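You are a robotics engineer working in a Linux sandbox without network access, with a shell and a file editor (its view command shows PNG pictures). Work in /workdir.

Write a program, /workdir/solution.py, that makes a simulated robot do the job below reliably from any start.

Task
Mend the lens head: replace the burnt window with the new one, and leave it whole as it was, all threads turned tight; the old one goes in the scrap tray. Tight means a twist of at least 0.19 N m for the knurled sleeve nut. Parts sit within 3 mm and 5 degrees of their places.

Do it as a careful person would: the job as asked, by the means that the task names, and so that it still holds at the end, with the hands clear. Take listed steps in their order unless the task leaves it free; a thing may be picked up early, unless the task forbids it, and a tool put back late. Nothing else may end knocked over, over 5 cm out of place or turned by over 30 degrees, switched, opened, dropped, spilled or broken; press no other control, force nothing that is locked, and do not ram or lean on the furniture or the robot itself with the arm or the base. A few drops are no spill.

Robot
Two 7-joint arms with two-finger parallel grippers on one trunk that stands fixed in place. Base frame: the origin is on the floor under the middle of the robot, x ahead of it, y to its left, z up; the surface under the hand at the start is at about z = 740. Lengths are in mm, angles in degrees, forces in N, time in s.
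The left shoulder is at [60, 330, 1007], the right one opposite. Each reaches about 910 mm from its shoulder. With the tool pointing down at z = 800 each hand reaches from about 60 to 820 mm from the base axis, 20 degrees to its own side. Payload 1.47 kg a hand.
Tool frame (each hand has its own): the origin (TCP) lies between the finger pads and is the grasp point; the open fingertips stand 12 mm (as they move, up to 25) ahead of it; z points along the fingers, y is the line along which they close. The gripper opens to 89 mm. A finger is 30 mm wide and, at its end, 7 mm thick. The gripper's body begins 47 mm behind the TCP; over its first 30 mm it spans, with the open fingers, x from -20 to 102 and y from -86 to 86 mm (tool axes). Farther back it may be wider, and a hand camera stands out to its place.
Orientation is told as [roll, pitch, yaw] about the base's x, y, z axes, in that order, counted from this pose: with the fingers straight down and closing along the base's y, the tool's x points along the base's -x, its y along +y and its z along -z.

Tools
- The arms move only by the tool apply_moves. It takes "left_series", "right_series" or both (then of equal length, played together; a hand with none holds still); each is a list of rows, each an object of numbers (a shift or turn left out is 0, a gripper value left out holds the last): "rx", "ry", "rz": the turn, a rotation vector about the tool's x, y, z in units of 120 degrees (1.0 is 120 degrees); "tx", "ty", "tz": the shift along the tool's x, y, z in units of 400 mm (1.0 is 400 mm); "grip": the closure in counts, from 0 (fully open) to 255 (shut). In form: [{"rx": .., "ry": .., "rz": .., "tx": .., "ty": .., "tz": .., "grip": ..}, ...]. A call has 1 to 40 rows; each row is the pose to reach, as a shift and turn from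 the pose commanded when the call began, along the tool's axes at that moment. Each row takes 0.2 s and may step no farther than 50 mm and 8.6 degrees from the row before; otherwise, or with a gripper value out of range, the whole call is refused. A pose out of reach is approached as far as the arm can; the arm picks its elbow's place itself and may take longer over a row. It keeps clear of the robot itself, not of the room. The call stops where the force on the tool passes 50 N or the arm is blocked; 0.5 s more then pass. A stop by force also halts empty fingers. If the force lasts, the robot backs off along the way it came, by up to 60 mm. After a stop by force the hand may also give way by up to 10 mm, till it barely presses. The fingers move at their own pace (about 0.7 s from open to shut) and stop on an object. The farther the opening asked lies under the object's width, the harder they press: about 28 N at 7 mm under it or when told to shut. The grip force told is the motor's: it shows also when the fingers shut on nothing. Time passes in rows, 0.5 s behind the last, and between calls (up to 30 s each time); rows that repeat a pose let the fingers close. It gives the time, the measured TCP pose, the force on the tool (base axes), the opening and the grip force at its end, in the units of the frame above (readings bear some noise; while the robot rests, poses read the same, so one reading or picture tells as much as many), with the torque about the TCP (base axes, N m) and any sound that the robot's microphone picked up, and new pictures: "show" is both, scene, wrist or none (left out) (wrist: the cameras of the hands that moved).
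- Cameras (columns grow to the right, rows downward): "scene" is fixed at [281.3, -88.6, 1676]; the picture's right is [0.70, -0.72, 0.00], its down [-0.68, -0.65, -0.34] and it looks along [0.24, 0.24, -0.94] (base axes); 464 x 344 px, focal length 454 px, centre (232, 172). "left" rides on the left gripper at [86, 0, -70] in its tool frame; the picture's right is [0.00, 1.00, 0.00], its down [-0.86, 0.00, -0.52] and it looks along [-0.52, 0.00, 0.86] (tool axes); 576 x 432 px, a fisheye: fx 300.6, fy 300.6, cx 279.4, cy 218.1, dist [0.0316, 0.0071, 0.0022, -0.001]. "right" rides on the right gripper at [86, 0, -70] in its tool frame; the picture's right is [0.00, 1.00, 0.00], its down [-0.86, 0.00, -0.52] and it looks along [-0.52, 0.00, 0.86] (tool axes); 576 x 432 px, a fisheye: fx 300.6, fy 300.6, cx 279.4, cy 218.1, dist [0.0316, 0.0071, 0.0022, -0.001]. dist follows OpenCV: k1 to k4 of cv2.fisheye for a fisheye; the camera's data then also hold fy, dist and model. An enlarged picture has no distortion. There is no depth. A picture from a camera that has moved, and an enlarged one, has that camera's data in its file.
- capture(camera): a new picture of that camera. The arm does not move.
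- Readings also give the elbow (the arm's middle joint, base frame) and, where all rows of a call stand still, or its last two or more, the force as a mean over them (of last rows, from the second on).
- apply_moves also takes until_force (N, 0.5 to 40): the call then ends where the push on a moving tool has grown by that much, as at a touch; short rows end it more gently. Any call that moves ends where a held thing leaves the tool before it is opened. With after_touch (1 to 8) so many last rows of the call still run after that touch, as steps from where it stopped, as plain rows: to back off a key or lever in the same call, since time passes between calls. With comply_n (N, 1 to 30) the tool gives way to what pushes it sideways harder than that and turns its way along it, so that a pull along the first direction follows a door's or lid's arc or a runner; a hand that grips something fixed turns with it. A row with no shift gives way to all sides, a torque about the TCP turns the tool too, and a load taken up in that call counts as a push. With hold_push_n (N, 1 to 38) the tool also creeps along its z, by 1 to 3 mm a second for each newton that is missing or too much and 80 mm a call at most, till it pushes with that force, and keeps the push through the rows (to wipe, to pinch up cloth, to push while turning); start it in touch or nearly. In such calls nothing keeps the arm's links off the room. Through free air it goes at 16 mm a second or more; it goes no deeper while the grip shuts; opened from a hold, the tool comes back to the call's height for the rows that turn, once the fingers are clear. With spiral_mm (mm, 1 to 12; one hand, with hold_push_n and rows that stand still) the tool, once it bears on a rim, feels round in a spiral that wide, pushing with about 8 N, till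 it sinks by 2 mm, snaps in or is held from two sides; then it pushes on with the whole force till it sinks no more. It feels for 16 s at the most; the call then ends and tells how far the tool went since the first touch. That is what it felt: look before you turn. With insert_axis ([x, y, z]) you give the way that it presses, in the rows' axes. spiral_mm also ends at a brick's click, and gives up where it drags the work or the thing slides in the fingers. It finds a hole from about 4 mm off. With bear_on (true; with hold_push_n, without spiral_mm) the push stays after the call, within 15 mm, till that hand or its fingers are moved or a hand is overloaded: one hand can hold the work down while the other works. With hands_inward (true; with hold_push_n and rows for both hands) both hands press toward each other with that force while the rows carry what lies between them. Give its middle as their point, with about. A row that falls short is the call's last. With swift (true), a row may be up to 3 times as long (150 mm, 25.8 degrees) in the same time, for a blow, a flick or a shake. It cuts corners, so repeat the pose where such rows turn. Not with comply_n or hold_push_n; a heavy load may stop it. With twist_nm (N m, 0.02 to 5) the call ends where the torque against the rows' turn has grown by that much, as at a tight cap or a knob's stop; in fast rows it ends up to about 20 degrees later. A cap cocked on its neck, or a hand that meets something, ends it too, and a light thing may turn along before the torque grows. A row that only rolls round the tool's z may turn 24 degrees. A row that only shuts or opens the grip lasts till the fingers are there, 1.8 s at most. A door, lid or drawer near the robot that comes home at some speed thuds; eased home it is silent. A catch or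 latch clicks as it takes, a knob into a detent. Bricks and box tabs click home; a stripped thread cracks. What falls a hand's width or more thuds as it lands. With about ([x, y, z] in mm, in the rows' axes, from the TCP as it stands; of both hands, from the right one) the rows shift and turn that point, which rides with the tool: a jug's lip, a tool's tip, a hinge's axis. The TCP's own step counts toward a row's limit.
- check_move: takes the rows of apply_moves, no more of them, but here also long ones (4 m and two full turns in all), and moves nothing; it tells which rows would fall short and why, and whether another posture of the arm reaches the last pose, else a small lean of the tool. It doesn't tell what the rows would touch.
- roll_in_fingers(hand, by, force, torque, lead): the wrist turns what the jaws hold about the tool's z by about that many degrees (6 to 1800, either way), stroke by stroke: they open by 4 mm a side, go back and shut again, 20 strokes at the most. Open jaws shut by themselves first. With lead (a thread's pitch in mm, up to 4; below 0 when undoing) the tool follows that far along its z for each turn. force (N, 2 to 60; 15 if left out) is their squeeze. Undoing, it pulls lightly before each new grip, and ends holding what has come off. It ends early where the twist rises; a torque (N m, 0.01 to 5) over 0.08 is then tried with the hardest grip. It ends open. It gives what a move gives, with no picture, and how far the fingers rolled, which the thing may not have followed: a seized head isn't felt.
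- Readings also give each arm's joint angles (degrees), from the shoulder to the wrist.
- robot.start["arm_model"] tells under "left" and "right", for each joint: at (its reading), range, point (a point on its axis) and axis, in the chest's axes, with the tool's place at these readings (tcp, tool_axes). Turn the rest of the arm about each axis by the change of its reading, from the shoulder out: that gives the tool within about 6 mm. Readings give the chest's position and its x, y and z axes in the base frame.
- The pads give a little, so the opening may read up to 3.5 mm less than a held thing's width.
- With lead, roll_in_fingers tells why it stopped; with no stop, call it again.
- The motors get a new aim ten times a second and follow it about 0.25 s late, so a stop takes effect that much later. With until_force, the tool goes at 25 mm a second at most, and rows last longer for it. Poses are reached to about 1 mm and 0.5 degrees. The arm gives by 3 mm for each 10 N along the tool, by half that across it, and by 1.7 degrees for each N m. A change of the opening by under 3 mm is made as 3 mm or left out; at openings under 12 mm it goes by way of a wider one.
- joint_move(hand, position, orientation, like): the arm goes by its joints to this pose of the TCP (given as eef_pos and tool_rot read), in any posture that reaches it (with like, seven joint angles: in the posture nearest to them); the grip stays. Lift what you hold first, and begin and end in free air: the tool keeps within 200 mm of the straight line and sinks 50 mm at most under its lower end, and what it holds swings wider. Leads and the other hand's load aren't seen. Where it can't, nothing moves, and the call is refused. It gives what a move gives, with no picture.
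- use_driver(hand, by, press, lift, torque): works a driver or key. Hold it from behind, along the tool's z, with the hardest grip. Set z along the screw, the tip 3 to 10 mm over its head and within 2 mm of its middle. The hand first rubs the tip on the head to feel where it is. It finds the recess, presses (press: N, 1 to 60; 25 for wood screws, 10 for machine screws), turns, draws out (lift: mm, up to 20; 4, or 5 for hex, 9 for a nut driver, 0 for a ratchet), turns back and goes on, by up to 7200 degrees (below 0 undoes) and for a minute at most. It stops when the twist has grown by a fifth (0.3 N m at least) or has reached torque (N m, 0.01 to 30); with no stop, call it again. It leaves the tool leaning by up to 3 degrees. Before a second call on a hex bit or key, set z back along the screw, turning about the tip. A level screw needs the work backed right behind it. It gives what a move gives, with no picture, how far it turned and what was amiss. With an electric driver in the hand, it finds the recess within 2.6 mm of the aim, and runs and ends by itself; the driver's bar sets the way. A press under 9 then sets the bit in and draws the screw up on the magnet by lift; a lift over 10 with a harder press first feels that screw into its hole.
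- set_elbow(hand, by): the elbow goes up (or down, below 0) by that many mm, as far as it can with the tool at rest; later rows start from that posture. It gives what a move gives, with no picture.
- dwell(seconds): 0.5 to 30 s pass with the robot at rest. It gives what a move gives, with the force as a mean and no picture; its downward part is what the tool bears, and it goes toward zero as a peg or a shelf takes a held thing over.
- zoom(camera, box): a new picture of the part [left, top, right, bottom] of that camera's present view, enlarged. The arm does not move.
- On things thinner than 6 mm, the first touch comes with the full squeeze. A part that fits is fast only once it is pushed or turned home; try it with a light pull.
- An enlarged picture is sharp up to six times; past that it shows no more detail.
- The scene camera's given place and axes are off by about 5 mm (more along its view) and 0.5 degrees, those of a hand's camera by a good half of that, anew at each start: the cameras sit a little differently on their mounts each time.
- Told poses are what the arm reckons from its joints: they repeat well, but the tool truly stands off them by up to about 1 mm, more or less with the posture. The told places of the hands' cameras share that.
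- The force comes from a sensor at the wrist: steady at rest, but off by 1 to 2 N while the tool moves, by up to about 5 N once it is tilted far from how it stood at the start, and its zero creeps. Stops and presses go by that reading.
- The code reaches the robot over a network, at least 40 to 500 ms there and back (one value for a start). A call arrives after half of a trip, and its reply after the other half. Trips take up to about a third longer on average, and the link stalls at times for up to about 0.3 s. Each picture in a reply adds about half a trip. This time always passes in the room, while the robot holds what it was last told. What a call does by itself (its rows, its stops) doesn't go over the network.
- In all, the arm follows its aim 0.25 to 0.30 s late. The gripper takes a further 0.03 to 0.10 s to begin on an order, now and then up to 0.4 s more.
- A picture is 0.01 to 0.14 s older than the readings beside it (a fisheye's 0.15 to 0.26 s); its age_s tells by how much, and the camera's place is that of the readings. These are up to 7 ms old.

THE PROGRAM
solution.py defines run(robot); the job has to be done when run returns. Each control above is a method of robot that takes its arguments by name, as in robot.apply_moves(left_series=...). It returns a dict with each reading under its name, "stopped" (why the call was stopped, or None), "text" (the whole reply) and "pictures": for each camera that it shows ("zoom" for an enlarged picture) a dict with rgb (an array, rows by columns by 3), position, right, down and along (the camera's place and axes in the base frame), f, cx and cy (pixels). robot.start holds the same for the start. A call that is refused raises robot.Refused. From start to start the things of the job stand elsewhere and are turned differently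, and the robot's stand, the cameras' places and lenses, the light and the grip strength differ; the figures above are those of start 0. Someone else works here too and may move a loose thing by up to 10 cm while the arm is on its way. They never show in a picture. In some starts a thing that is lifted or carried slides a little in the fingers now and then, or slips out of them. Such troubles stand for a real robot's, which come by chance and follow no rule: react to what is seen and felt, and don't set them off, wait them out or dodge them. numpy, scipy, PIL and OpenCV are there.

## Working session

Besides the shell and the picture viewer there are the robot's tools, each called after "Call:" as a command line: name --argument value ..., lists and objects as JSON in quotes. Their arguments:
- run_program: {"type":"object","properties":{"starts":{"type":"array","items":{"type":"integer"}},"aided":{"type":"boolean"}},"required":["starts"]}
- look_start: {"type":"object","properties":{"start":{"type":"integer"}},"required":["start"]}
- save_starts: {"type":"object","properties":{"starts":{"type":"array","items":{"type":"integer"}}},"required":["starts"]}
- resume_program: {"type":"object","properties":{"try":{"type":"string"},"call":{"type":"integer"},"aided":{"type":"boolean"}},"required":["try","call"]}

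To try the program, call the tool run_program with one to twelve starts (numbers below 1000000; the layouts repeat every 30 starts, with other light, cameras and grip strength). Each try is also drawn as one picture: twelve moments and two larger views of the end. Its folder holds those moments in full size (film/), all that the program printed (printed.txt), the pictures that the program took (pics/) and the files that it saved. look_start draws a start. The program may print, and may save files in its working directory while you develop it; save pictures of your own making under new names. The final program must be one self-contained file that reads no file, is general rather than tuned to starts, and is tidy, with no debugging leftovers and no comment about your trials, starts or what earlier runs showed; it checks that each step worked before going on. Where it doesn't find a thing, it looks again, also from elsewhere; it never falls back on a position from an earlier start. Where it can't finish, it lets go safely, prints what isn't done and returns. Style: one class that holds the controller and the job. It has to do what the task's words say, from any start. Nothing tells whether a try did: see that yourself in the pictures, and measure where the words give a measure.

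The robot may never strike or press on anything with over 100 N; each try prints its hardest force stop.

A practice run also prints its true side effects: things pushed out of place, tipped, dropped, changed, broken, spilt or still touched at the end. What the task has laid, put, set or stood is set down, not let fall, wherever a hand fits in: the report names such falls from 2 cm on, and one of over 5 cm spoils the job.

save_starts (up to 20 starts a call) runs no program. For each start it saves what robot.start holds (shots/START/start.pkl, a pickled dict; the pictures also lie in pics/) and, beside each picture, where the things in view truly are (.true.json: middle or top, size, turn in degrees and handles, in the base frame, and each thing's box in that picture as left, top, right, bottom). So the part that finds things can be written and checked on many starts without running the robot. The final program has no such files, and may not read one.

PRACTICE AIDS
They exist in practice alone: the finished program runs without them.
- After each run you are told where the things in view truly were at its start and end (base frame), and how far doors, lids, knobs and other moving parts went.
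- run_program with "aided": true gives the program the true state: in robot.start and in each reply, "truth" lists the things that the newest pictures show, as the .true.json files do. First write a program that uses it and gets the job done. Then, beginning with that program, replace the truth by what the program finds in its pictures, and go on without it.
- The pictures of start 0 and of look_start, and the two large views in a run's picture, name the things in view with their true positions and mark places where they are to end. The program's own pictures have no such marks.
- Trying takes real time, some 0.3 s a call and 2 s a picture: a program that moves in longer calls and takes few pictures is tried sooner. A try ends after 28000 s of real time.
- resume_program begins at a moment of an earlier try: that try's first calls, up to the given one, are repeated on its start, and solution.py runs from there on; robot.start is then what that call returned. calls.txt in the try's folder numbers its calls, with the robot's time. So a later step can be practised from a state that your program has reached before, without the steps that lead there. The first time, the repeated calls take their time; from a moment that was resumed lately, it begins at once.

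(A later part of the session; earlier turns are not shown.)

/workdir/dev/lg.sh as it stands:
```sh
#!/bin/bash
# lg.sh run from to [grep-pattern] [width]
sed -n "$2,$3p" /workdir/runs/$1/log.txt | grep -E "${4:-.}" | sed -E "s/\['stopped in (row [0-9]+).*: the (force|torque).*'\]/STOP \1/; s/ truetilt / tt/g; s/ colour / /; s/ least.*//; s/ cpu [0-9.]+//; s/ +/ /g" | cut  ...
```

Call:
run_program --starts '[11,12,16,17,18,60,40,43,44,45,49,62]' --aided true

```text
start 11: the program ran to its end; ended at 1013 s after 521 calls; force stops 0; side effects: none; picture: runs/018_start11/film.png
truly, at the start (base frame, mm): new window middle [487.0, -205.0, 761.0], turned 18.0 degrees; copper nozzle middle [517.0, -70.0, 868.0], turned -90.0 degrees; knurled sleeve nut middle [517.0, -70.0, 840.0], turned -90.0 degrees; scrap tray top [527.0, 175.0, 756.0], turned -90.0 degrees; lens head middle [517.0, -70.0, 791.0], turned -90.0 degrees; teal kit board middle [482.0, -70.0, 746.0], turned -90.0 degrees; scrap tray middle [527.0, 175.0, 766.0], turned -90.0 degrees; lens head leaflet middle [754.0, -50.0, 873.0], turned -80.0 degrees
truly, at the end (base frame, mm): new window middle [518.0, -68.0, 834.0], turned -135.0 degrees; air ring middle [518.0, -69.0, 847.0], turned -108.0 degrees; copper nozzle middle [518.0, -69.0, 868.0], turned -108.0 degrees; knurled sleeve nut middle [103.0, -145.0, 72.0], turned 27.0 degrees; burnt window middle [528.0, 175.0, 765.0], turned -94.0 degrees; scrap tray top [527.0, 175.0, 756.0], turned -90.0 degrees; scrap tray middle [527.0, 175.0, 766.0], turned -90.0 degrees
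Taking stock again: dropped on purpose 1
Taking stock again: dropped on purpose 0
Taking stock again: the new window is not where it was
Taking stock again: the sleeve nut is not to be found
Taking stock again: the sleeve nut is not to be found
Taking stock again: the sleeve nut is not to be found
Taking stock again: the sleeve nut is not to be found
Not done: the head is not whole; the sleeve nut is not tightened on the new window

start 12: the program ran to its end; ended at 483 s after 343 calls; force stops 0; side effects: lh burnt was dropped, not set down; picture: runs/018_start12/film.png
truly, at the start (base frame, mm): new window middle [506.0, -263.0, 761.0], turned -161.0 degrees; copper nozzle middle [567.0, -20.0, 868.0], turned -90.0 degrees; knurled sleeve nut middle [567.0, -20.0, 840.0], turned -90.0 degrees; scrap tray top [577.0, 225.0, 756.0], turned -90.0 degrees; scrap tray middle [577.0, 225.0, 766.0], turned -90.0 degrees; lens head middle [567.0, -20.0, 791.0], turned -90.0 degrees; teal kit board middle [532.0, -20.0, 746.0], turned -90.0 degrees
truly, at the end (base frame, mm): new window middle [568.0, -20.0, 834.0], turned -161.0 degrees; air ring middle [568.0, -19.0, 847.0], turned -91.0 degrees; copper nozzle middle [568.0, -19.0, 868.0], turned 59.0 degrees; knurled sleeve nut middle [567.0, -20.0, 840.0], turned -97.0 degrees; burnt window middle [573.0, 230.0, 765.0], turned 93.0 degrees; scrap tray top [577.0, 225.0, 756.0], turned -90.0 degrees; scrap tray middle [577.0, 225.0, 766.0], turned -90.0 degrees
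Taking stock again: dropped on purpose 1
Taking stock again: dropped on purpose 0
Taking stock again: the right hand was stopped: stopped in row 4 (right hand): the held thing left the tool; t
The lens head is mended.

start 16: the program ran to its end; ended at 857 s after 484 calls; force stops 0; side effects: none; picture: runs/018_start16/film.png
truly, at the start (base frame, mm): new window middle [522.0, -188.0, 761.0], turned -95.0 degrees; copper nozzle middle [517.0, -70.0, 868.0], turned -90.0 degrees; knurled sleeve nut middle [517.0, -70.0, 840.0], turned -90.0 degrees; scrap tray top [527.0, 175.0, 756.0], turned -90.0 degrees; lens head middle [517.0, -70.0, 791.0], turned -90.0 degrees; teal kit board middle [482.0, -70.0, 746.0], turned -90.0 degrees; scrap tray middle [527.0, 175.0, 766.0], turned -90.0 degrees
truly, at the end (base frame, mm): copper nozzle middle [517.0, -70.0, 868.0], turned -60.0 degrees; knurled sleeve nut middle [517.0, -70.0, 840.0], turned -51.0 degrees; burnt window middle [528.0, 174.0, 765.0], turned -91.0 degrees; scrap tray top [527.0, 175.0, 756.0], turned -90.0 degrees; scrap tray middle [527.0, 175.0, 766.0], turned -90.0 degrees
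Taking stock again: dropped on purpose 1
Taking stock again: dropped on purpose 0
Taking stock again: the right hand was stopped: stopped in row 5 (right hand): the held thing left the tool; t
The lens head is mended.

start 17: the program ran to its end; ended at 473 s after 293 calls; force stops 0; side effects: none; picture: runs/018_start17/film.png
truly, at the start (base frame, mm): new window middle [449.0, -155.0, 761.0], turned 99.0 degrees; copper nozzle middle [467.0, 80.0, 868.0], turned -90.0 degrees; knurled sleeve nut middle [467.0, 80.0, 840.0], turned -90.0 degrees; scrap tray top [477.0, 325.0, 756.0], turned -90.0 degrees; scrap tray middle [477.0, 325.0, 766.0], turned -90.0 degrees; lens head middle [467.0, 80.0, 791.0], turned -90.0 degrees; teal kit board middle [432.0, 80.0, 746.0], turned -90.0 degrees; lens head leaflet middle [709.0, 66.0, 873.0], turned -96.0 degrees
truly, at the end (base frame, mm): copper nozzle middle [468.0, 80.0, 868.0], turned -150.0 degrees; knurled sleeve nut middle [467.0, 80.0, 840.0], turned 132.0 degrees; burnt window middle [479.0, 325.0, 765.0], turned -89.0 degrees; scrap tray top [477.0, 325.0, 756.0], turned -90.0 degrees; scrap tray middle [477.0, 325.0, 766.0], turned -90.0 degrees; blue t-shirt middle [643.0, -421.0, 786.0], its own corners (two of the hem, then the upper outer ends) [[686.0, -323.0, 742.0], [668.0, -355.0, 741.0], [604.0, -324.0, 771.0], [618.0, -325.0, 744.0]], the middle of its top edge [622.0, -479.0, 819.0], 12% lying open; lens head middle [467.0, 80.0, 791.0], turned -88.0 degrees; teal kit board middle [432.0, 80.0, 746.0], turned -90.0 degrees
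Taking stock again: dropped on purpose 1
Taking stock again: dropped on purpose 0
The lens head is mended.

start 18: the program ran to its end; ended at 441 s after 316 calls; force stops 0; side effects: none; picture: runs/018_start18/film.png
truly, at the start (base frame, mm): new window middle [398.0, -198.0, 761.0], turned -174.0 degrees; copper nozzle middle [417.0, 30.0, 868.0], turned -90.0 degrees; knurled sleeve nut middle [417.0, 30.0, 840.0], turned -90.0 degrees; scrap tray top [427.0, 275.0, 756.0], turned -90.0 degrees; scrap tray middle [427.0, 275.0, 766.0], turned -90.0 degrees; lens head middle [417.0, 30.0, 791.0], turned -90.0 degrees; teal kit board middle [382.0, 30.0, 746.0], turned -90.0 degrees; lens head leaflet middle [632.0, -5.0, 873.0], turned -91.0 degrees
truly, at the end (base frame, mm): copper nozzle middle [416.0, 30.0, 868.0], turned -89.0 degrees; knurled sleeve nut middle [417.0, 30.0, 840.0], turned -171.0 degrees; burnt window middle [428.0, 275.0, 765.0], turned -88.0 degrees; scrap tray top [427.0, 275.0, 756.0], turned -90.0 degrees; scrap tray middle [427.0, 275.0, 766.0], turned -90.0 degrees; blue t-shirt middle [593.0, -471.0, 786.0], its own corners (two of the hem, then the upper outer ends) [[636.0, -373.0, 742.0], [617.0, -405.0, 741.0], [553.0, -374.0, 771.0], [567.0, -375.0, 744.0]], the middle of its top edge [572.0, -530.0, 819.0], 12% lying open
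Taking stock again: dropped on purpose 1
Taking stock again: dropped on purpose 0
The lens head is mended.

start 60: the program ran to its end; ended at 359 s after 240 calls; force stops 0; side effects: none; picture: runs/018_start60/film.png
truly, at the start (base frame, mm): new window middle [574.0, -103.0, 761.0], turned -99.0 degrees; copper nozzle middle [517.0, 30.0, 868.0], turned -90.0 degrees; knurled sleeve nut middle [517.0, 30.0, 840.0], turned -90.0 degrees; scrap tray top [527.0, 275.0, 756.0], turned -90.0 degrees; lens head middle [517.0, 30.0, 791.0], turned -90.0 degrees; teal kit board middle [482.0, 30.0, 746.0], turned -90.0 degrees; scrap tray middle [527.0, 275.0, 766.0], turned -90.0 degrees
truly, at the end (base frame, mm): copper nozzle middle [518.0, 30.0, 868.0], turned -90.0 degrees; knurled sleeve nut middle [517.0, 30.0, 840.0], turned -70.0 degrees; burnt window middle [528.0, 275.0, 765.0], turned -89.0 degrees; scrap tray top [527.0, 275.0, 756.0], turned -90.0 degrees; scrap tray middle [527.0, 275.0, 766.0], turned -90.0 degrees
Taking stock again: dropped on purpose 1
Taking stock again: dropped on purpose 0
The lens head is mended.

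start 40: the program ran to its end; ended at 473 s after 311 calls; force stops 0; side effects: none; picture: runs/018_start40/film.png
truly, at the start (base frame, mm): new window middle [493.0, -86.0, 761.0], turned 121.0 degrees; copper nozzle middle [517.0, 80.0, 868.0], turned -90.0 degrees; knurled sleeve nut middle [517.0, 80.0, 840.0], turned -90.0 degrees; scrap tray top [527.0, 325.0, 756.0], turned -90.0 degrees; scrap tray middle [527.0, 325.0, 766.0], turned -90.0 degrees; lens head middle [517.0, 80.0, 791.0], turned -90.0 degrees; teal kit board middle [482.0, 80.0, 746.0], turned -90.0 degrees
truly, at the end (base frame, mm): copper nozzle middle [517.0, 79.0, 868.0], turned -91.0 degrees; knurled sleeve nut middle [517.0, 80.0, 840.0], turned -32.0 degrees; burnt window middle [528.0, 323.0, 765.0], turned -87.0 degrees; scrap tray top [527.0, 325.0, 756.0], turned -90.0 degrees; scrap tray middle [527.0, 325.0, 766.0], turned -90.0 degrees
Taking stock again: the right hand was stopped: stopped in row 8 (right hand): the held thing left the tool; t
Taking stock again: the sleeve nut is not where it was
The lens head is mended.

start 43: the program ran to its end; ended at 444 s after 240 calls; force stops 0; side effects: none; picture: runs/018_start43/film.png
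truly, at the start (base frame, mm): new window middle [435.0, -159.0, 761.0], turned -77.0 degrees; copper nozzle middle [517.0, -20.0, 868.0], turned -90.0 degrees; knurled sleeve nut middle [517.0, -20.0, 840.0], turned -90.0 degrees; scrap tray top [527.0, 225.0, 756.0], turned -90.0 degrees; lens head middle [517.0, -20.0, 791.0], turned -90.0 degrees; scrap tray middle [527.0, 225.0, 766.0], turned -90.0 degrees; teal kit board middle [482.0, -20.0, 746.0], turned -90.0 degrees; lens head leaflet middle [766.0, 3.0, 873.0], turned -97.0 degrees
truly, at the end (base frame, mm): air ring middle [517.0, -20.0, 847.0], turned -102.0 degrees; copper nozzle middle [517.0, -20.0, 868.0], turned -102.0 degrees; knurled sleeve nut middle [517.0, -20.0, 840.0], turned -38.0 degrees; burnt window middle [529.0, 223.0, 765.0], turned -90.0 degrees; scrap tray top [527.0, 225.0, 756.0], turned -90.0 degrees; scrap tray middle [527.0, 225.0, 766.0], turned -90.0 degrees
The lens head is mended.

start 44: the program ran to its end; ended at 357 s after 222 calls; force stops 0; side effects: none; picture: runs/018_start44/film.png
truly, at the start (base frame, mm): new window middle [412.0, -381.0, 761.0], turned -46.0 degrees; copper nozzle middle [467.0, -120.0, 868.0], turned -90.0 degrees; knurled sleeve nut middle [467.0, -120.0, 840.0], turned -90.0 degrees; scrap tray top [477.0, 125.0, 756.0], turned -90.0 degrees; scrap tray middle [477.0, 125.0, 766.0], turned -90.0 degrees; lens head middle [467.0, -120.0, 791.0], turned -90.0 degrees; teal kit board middle [432.0, -120.0, 746.0], turned -90.0 degrees; lens head leaflet middle [754.0, -105.0, 873.0], turned -84.0 degrees
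truly, at the end (base frame, mm): copper nozzle middle [468.0, -119.0, 868.0], turned -90.0 degrees; knurled sleeve nut middle [467.0, -120.0, 840.0], turned -48.0 degrees; burnt window middle [479.0, 124.0, 765.0], turned -90.0 degrees; scrap tray top [477.0, 125.0, 756.0], turned -90.0 degrees; lens head middle [467.0, -120.0, 791.0], turned -90.0 degrees; teal kit board middle [432.0, -120.0, 746.0], turned -90.0 degrees; scrap tray middle [477.0, 125.0, 766.0], turned -90.0 degrees
The lens head is mended.

start 45: the program ran to its end; ended at 2908 s after 1818 calls; force stops 0; side effects: none; picture: runs/018_start45/film.png
truly, at the start (base frame, mm): new window middle [491.0, -226.0, 761.0], turned 12.0 degrees; copper nozzle middle [517.0, -20.0, 868.0], turned -90.0 degrees; knurled sleeve nut middle [517.0, -20.0, 840.0], turned -90.0 degrees; scrap tray top [527.0, 225.0, 756.0], turned -90.0 degrees; lens head middle [517.0, -20.0, 791.0], turned -90.0 degrees; teal kit board middle [482.0, -20.0, 746.0], turned -90.0 degrees; scrap tray middle [527.0, 225.0, 766.0], turned -90.0 degrees
truly, at the end (base frame, mm): new window middle [512.0, -27.0, 834.0], turned 47.0 degrees; air ring middle [512.0, -27.0, 847.0], turned -73.0 degrees; copper nozzle middle [512.0, -27.0, 868.0], turned -73.0 degrees; knurled sleeve nut middle [416.0, -95.0, 777.0], turned -39.0 degrees; burnt window middle [527.0, 225.0, 765.0], turned -88.0 degrees; scrap tray top [527.0, 225.0, 756.0], turned -90.0 degrees; scrap tray middle [527.0, 225.0, 766.0], turned -90.0 degrees
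Taking stock again: the new window is not where it was
Taking stock again: the sleeve nut did not run down tight
Taking stock again: the right hand was stopped: stopped in row 6 (right hand): the held thing left the tool; t
Taking stock again: the sleeve nut does not come off
Taking stock again: the sleeve nut did not run down tight
Taking stock again: the sleeve nut does not go onto its seat
Taking stock again: the sleeve nut does not go onto its seat
Taking stock again: the lens head is not where it was
Taking stock again: the sleeve nut did not run down tight
Taking stock again: the sleeve nut does not go onto its seat
Taking stock again: the sleeve nut does not go onto its seat
Taking stock again: the sleeve nut does not go onto its seat
Taking stock again: the sleeve nut did not run down tight
Taking stock again: the sleeve nut did not run down tight
Taking stock again: the sleeve nut does not go onto its seat
Taking stock again: the sleeve nut does not go onto its seat
Taking stock again: the sleeve nut does not go onto its seat
Taking stock again: the sleeve nut did not run down tight
Taking stock again: the sleeve nut did not run down tight
Taking stock again: the sleeve nut does not go onto its seat
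Taking stock again: the sleeve nut does not go onto its seat
Not done: the head is not whole; the sleeve nut is not tightened on the new window

start 49: the program ran to its end; ended at 366 s after 245 calls; force stops 0; side effects: none; picture: runs/018_start49/film.png
truly, at the start (base frame, mm): new window middle [418.0, -367.0, 761.0], turned 93.0 degrees; copper nozzle middle [417.0, -70.0, 868.0], turned -90.0 degrees; knurled sleeve nut middle [417.0, -70.0, 840.0], turned -90.0 degrees; scrap tray top [427.0, 175.0, 756.0], turned -90.0 degrees; scrap tray middle [427.0, 175.0, 766.0], turned -90.0 degrees; lens head middle [417.0, -70.0, 791.0], turned -90.0 degrees; teal kit board middle [382.0, -70.0, 746.0], turned -90.0 degrees; lens head leaflet middle [696.0, -98.0, 873.0], turned -98.0 degrees
truly, at the end (base frame, mm): copper nozzle middle [417.0, -70.0, 868.0], turned -121.0 degrees; knurled sleeve nut middle [417.0, -70.0, 840.0], turned -91.0 degrees; burnt window middle [427.0, 173.0, 765.0], turned -86.0 degrees; scrap tray top [427.0, 175.0, 756.0], turned -90.0 degrees; scrap tray middle [427.0, 175.0, 766.0], turned -90.0 degrees; blue t-shirt middle [594.0, -571.0, 786.0], its own corners (two of the hem, then the upper outer ends) [[636.0, -473.0, 742.0], [618.0, -505.0, 741.0], [554.0, -474.0, 771.0], [568.0, -475.0, 744.0]], the middle of its top edge [572.0, -629.0, 819.0], 12% lying open; lens head middle [417.0, -70.0, 791.0], turned -90.0 degrees; teal kit board middle [382.0, -70.0, 746.0], turned -90.0 degrees
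Taking stock again: the new window is not where it was
The lens head is mended.

start 62: the program ran to its end; ended at 332 s after 231 calls; force stops 0; side effects: none; picture: runs/018_start62/film.png
truly, at the start (base frame, mm): new window middle [523.0, -318.0, 761.0], turned 60.0 degrees; copper nozzle middle [467.0, -70.0, 868.0], turned -90.0 degrees; knurled sleeve nut middle [467.0, -70.0, 840.0], turned -90.0 degrees; scrap tray top [477.0, 175.0, 756.0], turned -90.0 degrees; scrap tray middle [477.0, 175.0, 766.0], turned -90.0 degrees; lens head middle [467.0, -70.0, 791.0], turned -90.0 degrees; teal kit board middle [432.0, -70.0, 746.0], turned -90.0 degrees
truly, at the end (base frame, mm): copper nozzle middle [467.0, -71.0, 868.0], turned -110.0 degrees; knurled sleeve nut middle [467.0, -70.0, 840.0], turned -54.0 degrees; burnt window middle [478.0, 173.0, 765.0], turned -90.0 degrees; scrap tray top [477.0, 175.0, 756.0], turned -90.0 degrees; scrap tray middle [477.0, 175.0, 766.0], turned -90.0 degrees; lens head middle [467.0, -70.0, 791.0], turned -90.0 degrees
The lens head is mended.
```

```bash
cd /workdir; grep -n -E "PRINT|DROP|^> " runs/018_start45/log.txt | cut -c1-120 | head -40; a=$(grep -n -m1 "^> fit_on (ring" runs/018_start45/log.txt | cut -d: -f1); b=$(grep -n -m1 "did not run down" runs/018_start45/log.txt | cut -d: -f1); dev/lg.sh 018_start45 $a $b '#|^> |^ *load|uppermost|> (let_go|unscrew|lower)' 170 | sed -E 's/ el [0-9]+//' | head -120
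```

```text
1:> empty_hand ()
2:> retire (left)
5:> take_stock ()
45:> unscrew ()
109:> put_by (<ring+nozzle [517.3 -20.9 836.2] tilt 0.0 hd 0 m 0.00>)
157:> scrap ()
211:> fit_on (new)
242:PRINT Taking stock again: the new window is not where it was
243:> empty_hand ()
246:> take_stock ()
279:> fit_on (new)
326:> fit_on (ring)
376:> fit_on (nut)
425:> screw_tight ()
552:PRINT Taking stock again: the sleeve nut did not run down tight
553:> empty_hand ()
556:> take_stock ()
574:> fit_on (nut)
601:PRINT Taking stock again: the right hand was stopped: stopped in row 6 (right hand): the held thing left the tool; t
602:> empty_hand ()
606:> take_stock ()
630:> fit_on (nut)
677:> screw_tight ()
859:PRINT Taking stock again: the sleeve nut does not come off
860:> empty_hand ()
863:> take_stock ()
877:> screw_tight ()
979:PRINT Taking stock again: the sleeve nut did not run down tight
980:> empty_hand ()
982:> take_stock ()
1001:> fit_on (nut)
1067:PRINT Taking stock again: the sleeve nut does not go onto its seat
1068:> empty_hand ()
1080:> take_stock ()
1099:> fit_on (nut)
1161:PRINT Taking stock again: the sleeve nut does not go onto its seat
1162:> empty_hand ()
1174:> take_stock ()
1194:> fit_on (nut)
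1251:PRINT Taking stock again: the lens head is not where it was
> fit_on (ring)
 #172 237.3 r 5 [406.5, -113.8, 888.8] [0.1, 0.2, -60.0] F [-0.2, 0.0, 0.2] Tz 0.01 gap 55.9 J7 -60.0 
 #173 238.5 r 3 [408.5, -114.4, 837.4] [0.1, -0.3, -60.1] F [-0.3, 0.0, -0.1] Tz 0.0 gap 55.9 J7 -58.9 
 #176 242.3 r 13 [406.8, -113.1, 779.5] [0.1, -0.3, -60.1] F [-0.1, 0.0, 0.2] Tz 0.01 gap 55.9 J7 -53.2 
 #177 243.3 r 2 [407.5, -113.7, 778.4] [0.1, -0.3, -60.1] F [-0.3, -0.2, 0.1] Tz 0.01 gap 55.9 J7 -53.1 
 #178 244.9 r 1 g255 [407.4, -113.7, 778.4] [0.1, -0.3, -60.1] F [0.1, 0.1, 0.0] Tz 0.01 gap 40.7 J7 -53.2 
 #179 246.3 r 4 [407.9, -113.6, 786.3] [0.1, -0.3, -60.1] F [-0.3, 0.1, -1.6] Tz 0.0 gap 40.7 J7 -54.1 ring [ 407 -113 769] t0; nozzle [ 407 -113 790] t0
 > lower_onto_head (right)
 #180 248.1 r 6 [407.8, -113.6, 889.1] [0.1, -0.3, -60.1] F [-0.3, 0.0, -1.0] Tz 0.01 gap 40.7 J7 -60.8 ring [ 408 -113 872] t0; nozzle [ 408 -113 893] t0
 #181 250.3 r 8 [517.6, -21.2, 888.6] [-0.1, -0.2, -60.0] F [-0.1, 0.2, -1.4] Tz 0.0 gap 40.7 J7 -60.3 ring [517 -20 871] t0; nozzle [517 -20 892] t0
 #182 251.3 r 2 [517.0, -21.6, 881.4] [-0.2, 0.3, -60.0] F [0.0, -0.2, -1.4] Tz 0.01 gap 40.7 J7 -60.2 ring [517 -21 864] t1; nozzle [517 -21 885] t1
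 load [ 0.4 0.3 26.3] [-0.4 0.2]
 #185 253.2 r 2 [518.3, -21.5, 872.3] [-0.1, -0.1, -60.1] F [-0.3, -0.2, -1.4] Tz 0.0 gap 40.7 J7 -59.5 ring [518 -20 855] t0; nozzle [518 -21 876] t0
 #186 254.2 r 2 [517.1, -20.7, 873.2] [0.4, -0.1, -60.1] F [0.0, 0.1, -1.4] Tz 0.0 gap 40.7 J7 -59.2 
 #187 255.8 r 7 [517.6, -20.3, 864.6] [0.4, -0.1, -60.1] F [-0.1, -0.1, 0.0] Tz 0.01 gap 40.7 J7 -58.7 STOP row 6 ring [517 -19 847] t0; nozzle [517 -19 868] t0
 > let_go (right)
 #188 256.8 r 1 g95 [517.6, -20.3, 864.6] [0.4, 0.0, -60.1] F [-0.2, 0.0, -0.3] Tz 0.01 gap 55.7 J7 -58.7 
 #189 258.6 r 6 [517.4, -20.5, 927.2] [0.4, -0.1, -60.1] F [0.2, -0.3, 0.4] Tz 0.0 gap 55.2 J7 -61.2 
 #190 259.6 r 2 [517.6, -20.1, 944.7] [-0.2, -0.1, -60.1] F [0.0, 0.1, 0.0] Tz 0.0 gap 55.2 J7 -62.0 
 < uppermost (view47) = <nozzle [517.4 -19.6 850.1] tilt 0.1 hd 51 m 0.85 err [ 0.4 -0.6 0.1] tt0>
> fit_on (nut)
 #194 262.4 r 4 [407.6, -24.8, 931.9] [0.4, 0.2, -39.7] F [-0.4, -0.1, -0.4] Tz -0.01 gap 55.2 J7 -73.8 
 #195 263.6 r 3 [408.0, -24.2, 852.3] [-0.4, -0.1, -40.1] F [0.2, 0.0, -0.3] Tz -0.01 gap 55.2 J7 -69.5 
 #196 264.6 r 1 g54 [407.9, -24.2, 852.3] [-0.4, -0.1, -40.1] F [-0.1, 0.0, 0.1] Tz 0.0 gap 70.4 J7 -69.5 
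 #199 268.6 r 14 [407.5, -23.2, 790.0] [-0.4, -0.1, -40.1] F [-0.3, -0.2, 0.0] Tz 0.0 gap 70.4 J7 -64.3 
 #200 270.3 r 1 g255 [407.4, -23.4, 790.1] [-0.4, -0.1, -40.1] F [-0.3, -0.1, 0.1] Tz 0.0 gap 53.6 J7 -64.3 
 #201 271.7 r 4 [408.1, -22.9, 798.5] [-0.5, -0.1, -40.1] F [-0.4, -0.1, -1.2] Tz 0.0 gap 53.6 J7 -64.9 nut [408 -23 786] t0
 > lower_onto_head (right)
 #202 273.9 r 8 [407.1, -23.6, 939.3] [-0.2, -0.1, -40.0] F [-0.1, 0.0, -1.1] Tz -0.01 gap 53.6 J7 -73.9 nut [407 -23 927] t0
 #203 275.7 r 6 [516.8, -20.4, 937.9] [0.0, -0.1, -59.9] F [-0.3, -0.4, -1.3] Tz 0.0 gap 53.6 J7 -62.6 nut [517 -20 925] t0
 #204 276.7 r 2 [517.0, -20.4, 934.6] [0.0, -0.1, -59.9] F [0.1, -0.1, -1.0] Tz 0.0 gap 53.6 J7 -62.5 nut [517 -20 922] t0
 load [-0.3 0.8 38. ] [ 0.1 -0.3]
 #208 280.0 r 2 [515.8, -21.5, 926.5] [0.0, 0.4, -60.4] F [-0.3, 0.0, -1.2] Tz 0.01 gap 53.6 J7 -62.5 nut [516 -21 914] t1
 #209 280.9 r 2 [516.7, -20.4, 925.8] [0.1, -0.1, -59.9] F [-0.2, -0.2, -1.2] Tz 0.0 gap 53.6 J7 -62.6 
 #210 287.4 r 31 [517.1, -20.3, 859.4] [0.1, -0.1, -59.9] F [1.2, 0.8, -0.4] Tz -0.01 gap 53.6 J7 -59.0 STOP row 29 nut [517 -20 846] t0
 > let_go (right)
 #211 288.4 r 1 g58 [516.3, -21.0, 859.5] [0.1, -0.1, -59.9] F [-0.3, -0.2, -0.1] Tz 0.0 gap 69.2 J7 -59.0 
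 #212 290.2 r 6 [516.5, -21.0, 925.1] [0.1, -0.1, -59.9] F [-0.3, 0.0, 0.2] Tz 0.0 gap 69.2 J7 -61.6 
 #213 291.2 r 2 [516.9, -20.6, 945.4] [0.0, 0.0, -59.9] F [-0.5, -0.2, -0.3] Tz -0.01 gap 69.2 J7 -62.4 
 < uppermost (view53) = <nut [517.3 -20. 821.7] tilt 0.1 hd 143 m 0.87 err [ 0.2 -0. 0.7] tt0>
> screw_tight ()
 #216 293.3 r 2 [517.5, -20.6, 931.0] [-0.1, 0.0, -59.9] F [-0.3, -0.2, 0.0] Tz 0.0 gap 69.2 J7 -62.4 
 #219 295.4 r 5 [517.7, -20.1, 930.7] [-0.1, 0.1, 27.7] F [-0.2, 0.0, -0.2] Tz 0.01 gap 69.2 J7 -142.1 
 #220 299.2 r 16 [517.3, -20.3, 859.1] [-0.1, 0.2, 27.5] F [-0.4, -0.1, -0.3] Tz 0.01 gap 69.2 J7 -139.1 
 #221 301.0 r 1 g255 [517.3, -20.1, 859.4] [-0.1, 0.1, 27.5] F [-0.1, 0.3, 0.0] Tz 0.0 gap 54.1 J7 -139.2 
 #222 304.4 r 14 [517.2, -19.6, 857.4] [0.0, 0.0, 87.7] F [-1.9, 1.8, 0.1] Tz 0.01 gap 54.1 J7 148.3 
 #223 305.4 r 1 g68 [517.5, -20.2, 857.6] [0.0, 0.0, 87.7] F [-0.1, -0.1, -0.2] Tz 0.0 gap 65.1 J7 148.3 
 #224 308.8 r 14 [517.5, -20.5, 857.5] [0.0, 0.5, 25.8] F [0.0, -0.1, -0.1] Tz 0.0 gap 65.1 J7 -132.2 
 #225 309.8 r 2 [517.4, -19.2, 857.4] [0.1, 0.0, 25.7] F [0.0, 0.0, 0.0] Tz 0.01 gap 65.1 J7 -131.9 
 #226 311.5 r 1 g255 [518.1, -20.2, 857.7] [-0.3, -0.4, 26.0] F [1.7, -1.3, 0.5] Tz 0.01 gap 54.1 J7 -132.0 
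 #227 315.1 r 14 [516.9, -19.4, 855.6] [0.0, -0.1, 86.0] F [1.6, 0.5, 0.2] Tz -0.04 gap 54.1 J7 150.9 nut [517 -20 844] t0
 #228 316.1 r 1 g68 [517.4, -19.1, 856.3] [0.0, -0.1, 86.0] F [-0.3, 0.0, 0.3] Tz 0.0 gap 65.5 J7 150.8 
 #229 319.6 r 14 [517.5, -19.4, 856.6] [-0.1, -0.4, 26.8] F [0.0, -0.1, 0.0] Tz 0.0 gap 65.5 J7 -132.7 
 #230 321.1 r 1 g255 [517.9, -20.2, 856.9] [-0.2, -0.4, 26.6] F [1.0, -2.4, 2.3] Tz 0.02 gap 54.1 J7 -132.6 
 #231 324.5 r 14 [517.1, -19.3, 854.9] [0.0, -0.1, 86.5] F [0.5, -0.4, 0.3] Tz 0.03 gap 54.1 J7 150.7 
 #232 325.5 r 1 g68 [516.9, -19.2, 854.9] [-0.5, -0.1, 86.5] F [-0.1, -0.1, 0.0] Tz 0.0 gap 65.5 J7 151.1 
 #233 328.9 r 14 [517.1, -19.4, 855.3] [-0.1, -0.6, 27.9] F [-0.2, 0.0, 0.1] Tz 0.0 gap 65.5 J7 -133.6 
 #234 330.6 r 1 g255 [517.7, -20.3, 855.2] [-0.2, -0.5, 27.7] F [1.8, -1.8, 0.3] Tz 0.02 gap 54.1 J7 -133.4 
 #235 334.8 r 14 [516.9, -19.5, 853.3] [0.0, 0.1, 87.6] F [1.0, 0.5, 0.0] Tz -0.04 gap 54.1 J7 150.0 nut [517 -20 841] t0
 #236 336.6 r 1 g68 [516.8, -19.4, 853.9] [-0.4, -0.2, 87.6] F [-0.1, -0.3, 0.0] Tz -0.01 gap 65.1 J7 150.0 
 #237 340.0 r 14 [517.2, -19.5, 853.9] [0.0, -0.5, 28.1] F [-0.3, 0.1, -0.1] Tz 0.0 gap 65.1 J7 -133.8 
 #238 341.5 r 1 g255 [517.9, -20.1, 854.2] [-0.1, -0.5, 27.7] F [1.3, -2.3, 0.2] Tz -0.05 gap 54.1 J7 -133.4 
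 #239 344.4 r 14 [515.4, -19.1, 852.8] [0.0, 0.0, 157.8] F [-2.0, -0.4, 0.3] Tz -0.19 gap 54.1 J7 86.2 STOP row 12 
 #240 345.3 r 2 [515.5, -19.0, 852.8] [0.0, -0.1, 156.7] F [-3.0, -2.2, 0.8] Tz 0.19 gap 54.1 J7 87.1 
 #241 346.3 r 2 [515.5, -19.0, 852.8] [0.0, -0.2, 155.0] F [-1.6, 1.4, -0.1] Tz 0.19 gap 54.1 J7 88.6 
 #242 347.3 r 2 [515.6, -19.0, 852.8] [0.0, -0.3, 153.0] F [-1.7, 2.0, -0.2] Tz 0.24 gap 54.1 J7 90.4 
 #243 348.3 r 2 [515.7, -19.0, 852.7] [0.0, 0.0, 150.9] F [-1.9, 1.9, 0.2] Tz 0.24 gap 54.1 J7 92.5 
 #244 349.3 r 2 [516.2, -19.2, 852.9] [0.0, -0.1, 148.8] F [-1.5, 2.4, -0.1] Tz 0.22 gap 53.6 J7 94.3 
 #245 350.3 r 2 [516.6, -19.5, 852.9] [-0.1, -0.2, 146.9] F [-1.2, 1.4, 0.2] Tz 0.21 gap 53.6 J7 96.0 
 #246 351.3 r 2 [516.7, -19.7, 852.8] [-0.1, -0.2, 144.7] F [-0.4, 0.9, 0.4] Tz 0.2 gap 53.6 J7 98.0 
 #247 352.3 r 2 [516.9, -19.9, 852.8] [-0.1, -0.2, 142.8] F [-0.3, -0.2, -0.1] Tz 0.18 gap 53.1 J7 99.7 
 #248 353.3 r 2 [517.3, -20.2, 852.7] [-0.2, -0.2, 140.5] F [0.8, -1.8, 0.4] Tz 0.11 gap 52.9 J7 101.8 
 #249 354.3 r 2 [516.4, -19.5, 852.7] [-0.1, -0.1, 138.5] F [0.5, -0.4, 0.1] Tz 0.02 gap 52.4 J7 103.8 
 #250 355.3 r 2 [516.1, -19.2, 852.7] [-0.1, -0.1, 136.9] F [-0.3, 0.2, -0.1] Tz 0.27 gap 52.0 J7 105.3 
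 #251 356.3 r 2 [516.2, -19.2, 852.7] [-0.1, -0.1, 135.0] F [-1.5, 1.8, -0.2] Tz 0.33 gap 52.0 J7 107.0 
 > let_go (right)
 #252 357.3 r 1 g62 [516.4, -19.6, 852.4] [-0.1, -0.1, 134.5] F [-0.4, -0.2, -0.2] Tz -0.01 gap 66.7 J7 107.4 
 #253 358.9 r 5 [516.4, -19.7, 912.8] [-0.1, -0.1, 134.5] F [0.1, -0.4, -0.2] Tz -0.01 gap 66.7 J7 104.7 
 #254 359.9 r 2 [516.2, -19.7, 931.4] [-0.1, -0.1, 134.5] F [-0.2, 0.2, 0.0] Tz 0.0 gap 66.7 J7 103.9 
 #255 362.3 r 9 [516.2, -19.3, 931.3] [0.1, 0.3, -59.9] F [-0.3, -0.2, -0.3] Tz -0.01 gap 66.7 J7 -50.1 
 #256 363.3 r 2 [517.7, -20.7, 944.9] [-0.2, -0.2, -60.5] F [0.0, -0.4, -0.3] Tz -0.01 gap 66.7 J7 -50.3 
 < uppermost (view56) = <nut [518.1 -20.7 815.8] tilt 0.2 hd 138 m 0.86 err [ 1. -0.7 0.8] tt0>
 > unscrew ()
 #259 365.2 r 2 [518.6, -21.3, 925.5] [0.0, -0.2, -59.7] F [-0.3, 0.1, -0.4] Tz -0.01 gap 66.7 J7 -50.5 
 #260 366.6 r 1 g54 [518.5, -21.2, 925.5] [0.0, -0.2, -59.7] F [-0.5, 0.0, -0.2] Tz -0.01 gap 69.9 J7 -50.5 
 #263 369.8 r 10 [519.0, -21.1, 925.4] [-0.1, 0.1, 99.8] F [-0.2, 0.2, -0.1] Tz 0.0 gap 69.9 J7 135.4 
 #264 373.6 r 16 [517.0, -20.3, 854.1] [0.0, 0.1, 99.9] F [-0.2, 0.1, -0.2] Tz -0.01 gap 69.9 J7 139.2 
 #265 375.3 r 1 g255 [517.0, -20.3, 854.3] [0.0, 0.1, 99.9] F [-0.4, -0.1, 0.1] Tz -0.01 gap 53.1 J7 139.2 
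 #266 378.7 r 14 [517.0, -20.7, 856.5] [0.2, -0.2, 39.7] F [-1.0, -0.7, 2.5] Tz 0.04 gap 52.0 J7 -145.3 
 #267 379.7 r 1 g68 [516.9, -20.4, 855.4] [-0.1, -0.1, 39.7] F [0.0, -0.1, -0.1] Tz 0.0 gap 64.9 J7 -145.2 
 #268 383.1 r 14 [517.0, -20.6, 855.2] [-0.5, 0.2, 104.5] F [-0.3, 0.1, -0.2] Tz 0.0 gap 64.9 J7 135.5 
 #269 384.1 r 2 [517.2, -20.4, 856.2] [0.2, 0.0, 104.5] F [-0.2, 0.2, -0.1] Tz 0.0 gap 64.9 J7 135.0 
 #270 385.6 r 1 g255 [517.3, -20.3, 856.3] [0.1, 0.0, 104.5] F [-0.2, 0.2, 0.0] Tz -0.01 gap 53.1 J7 135.0 
 #271 389.0 r 14 [517.1, -20.7, 858.0] [0.1, 0.2, 44.5] F [-0.9, 0.6, -0.2] Tz -0.02 gap 53.1 J7 -150.2 nut [517 -20 843] t0
 #272 390.2 r 27 [517.1, -20.7, 858.1] [0.3, 0.2, 44.4] F [-0.8, 0.0, -0.1] Tz -0.02 gap 52.9 J7 -150.3 STOP row 3 
 #273 391.2 r 1 g68 [517.2, -20.7, 858.1] [0.3, 0.2, 44.4] F [0.0, 0.0, 0.0] Tz -0.01 gap 65.5 J7 -150.3 
 #274 394.6 r 14 [516.9, -20.3, 858.1] [0.3, -0.2, 104.1] F [-0.3, -0.2, -0.6] Tz -0.01 gap 65.5 J7 134.1 
 #275 396.1 r 1 g255 [517.0, -20.2, 858.2] [0.3, -0.2, 104.1] F [-0.4, 0.0, -0.3] Tz 0.0 gap 52.9 J7 134.1 
 #276 399.5 r 14 [517.3, -20.6, 860.3] [0.1, 0.1, 44.3] F [-0.6, -0.2, 2.2] Tz 0.0 gap 52.9 J7 -150.3 
 #277 400.8 r 27 [517.1, -20.7, 860.4] [0.0, 0.2, 44.2] F [-1.1, -0.1, -0.3] Tz -0.02 gap 52.9 J7 -150.1 STOP row 4 
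 #278 401.8 r 1 g68 [517.1, -20.7, 860.4] [0.0, 0.1, 44.2] F [-0.1, -0.1, -0.2] Tz -0.01 gap 65.1 J7 -150.1 
 #279 405.2 r 14 [516.2, -19.6, 860.7] [0.3, -0.1, 104.1] F [-0.3, 0.1, 0.2] Tz -0.01 gap 65.1 J7 133.3 
 #280 406.2 r 2 [518.4, -21.5, 859.4] [0.3, -0.1, 104.1] F [-0.5, 0.2, -0.2] Tz -0.01 gap 65.1 J7 133.1 
 #281 407.2 r 2 [517.3, -20.9, 860.8] [-0.4, 0.1, 104.1] F [-0.4, 0.3, -0.1] Tz 0.0 gap 65.1 J7 133.6 
 #282 408.8 r 1 g255 [517.1, -20.9, 860.8] [-0.3, 0.1, 104.1] F [-0.2, 0.3, -0.3] Tz -0.01 gap 52.9 J7 133.6 
 #283 412.1 r 14 [517.0, -20.9, 863.0] [0.0, -0.3, 44.3] F [-0.1, -0.1, 2.2] Tz -0.02 gap 52.4 J7 -150.2 nut [517 -20 845] t0
 #284 413.4 r 27 [516.7, -21.1, 863.2] [-0.3, -0.3, 44.2] F [-1.0, 0.5, -0.2] Tz 0.02 gap 52.4 J7 -150.0 STOP row 4 
 #285 414.4 r 1 g68 [516.7, -21.1, 863.3] [-0.3, -0.3, 44.2] F [-0.4, 0.2, -0.1] Tz -0.01 gap 64.9 J7 -150.0 
 #286 417.8 r 14 [517.1, -20.8, 863.6] [-0.4, -0.2, 103.9] F [-0.4, -0.1, 0.1] Tz -0.01 gap 64.9 J7 133.2 
 #287 419.4 r 1 g255 [517.1, -20.4, 863.7] [-0.2, -0.1, 104.0] F [-0.3, 0.3, 0.0] Tz 0.01 gap 52.4 J7 133.2 
 #288 422.8 r 14 [517.1, -21.0, 865.6] [0.2, -0.3, 44.2] F [-0.2, 0.0, 2.3] Tz 0.0 gap 52.0 J7 -150.3 
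 #289 428.8 r 27 [515.7, -20.2, 941.3] [0.1, -0.3, 44.1] F [-0.3, 0.1, -1.6] Tz 0.0 gap 52.0 J7 -152.2 nut [516 -19 922] t0
 #291 429.9 r 2 [515.7, -20.1, 947.9] [0.1, -0.3, 44.1] F [-0.2, 0.1, -1.5] Tz -0.01 gap 52.0 J7 -152.4 nut [516 -19 929] t0
 #292 431.5 r 5 [516.0, -20.2, 948.2] [0.1, -0.2, -29.9] F [-0.5, 0.1, -1.3] Tz 0.0 gap 52.0 J7 -81.6 
 #293 433.3 r 6 [407.9, -23.7, 947.4] [0.0, -0.2, -29.8] F [-0.6, 0.2, -1.5] Tz 0.0 gap 52.0 J7 -70.1 nut [409 -24 929] t0
 #294 435.3 r 7 [408.1, -24.2, 830.3] [0.0, 0.3, -30.3] F [-0.4, 0.0, -1.4] Tz 0.0 gap 52.0 J7 -65.4 nut [408 -24 811] t1
 load [-1.1 0. 43.3] [0.1 0.2]
 #296 436.7 r 2 [407.3, -23.5, 827.5] [-0.1, -0.2, -29.8] F [-0.4, 0.0, -1.3] Tz 0.0 gap 52.0 J7 -65.4 nut [408 -23 809] t0
 #297 438.7 r 7 [406.4, -22.9, 798.4] [-0.1, -0.1, -29.8] F [-0.2, 0.1, -1.4] Tz -0.01 gap 52.0 J7 -64.0 nut [407 -23 780] t0
 #298 439.8 r 8 [407.1, -23.4, 796.3] [-0.1, -0.1, -29.8] F [-0.3, -0.4, -0.3] Tz 0.0 gap 52.0 J7 -64.0 STOP row 3 nut [407 -23 778] t0
```

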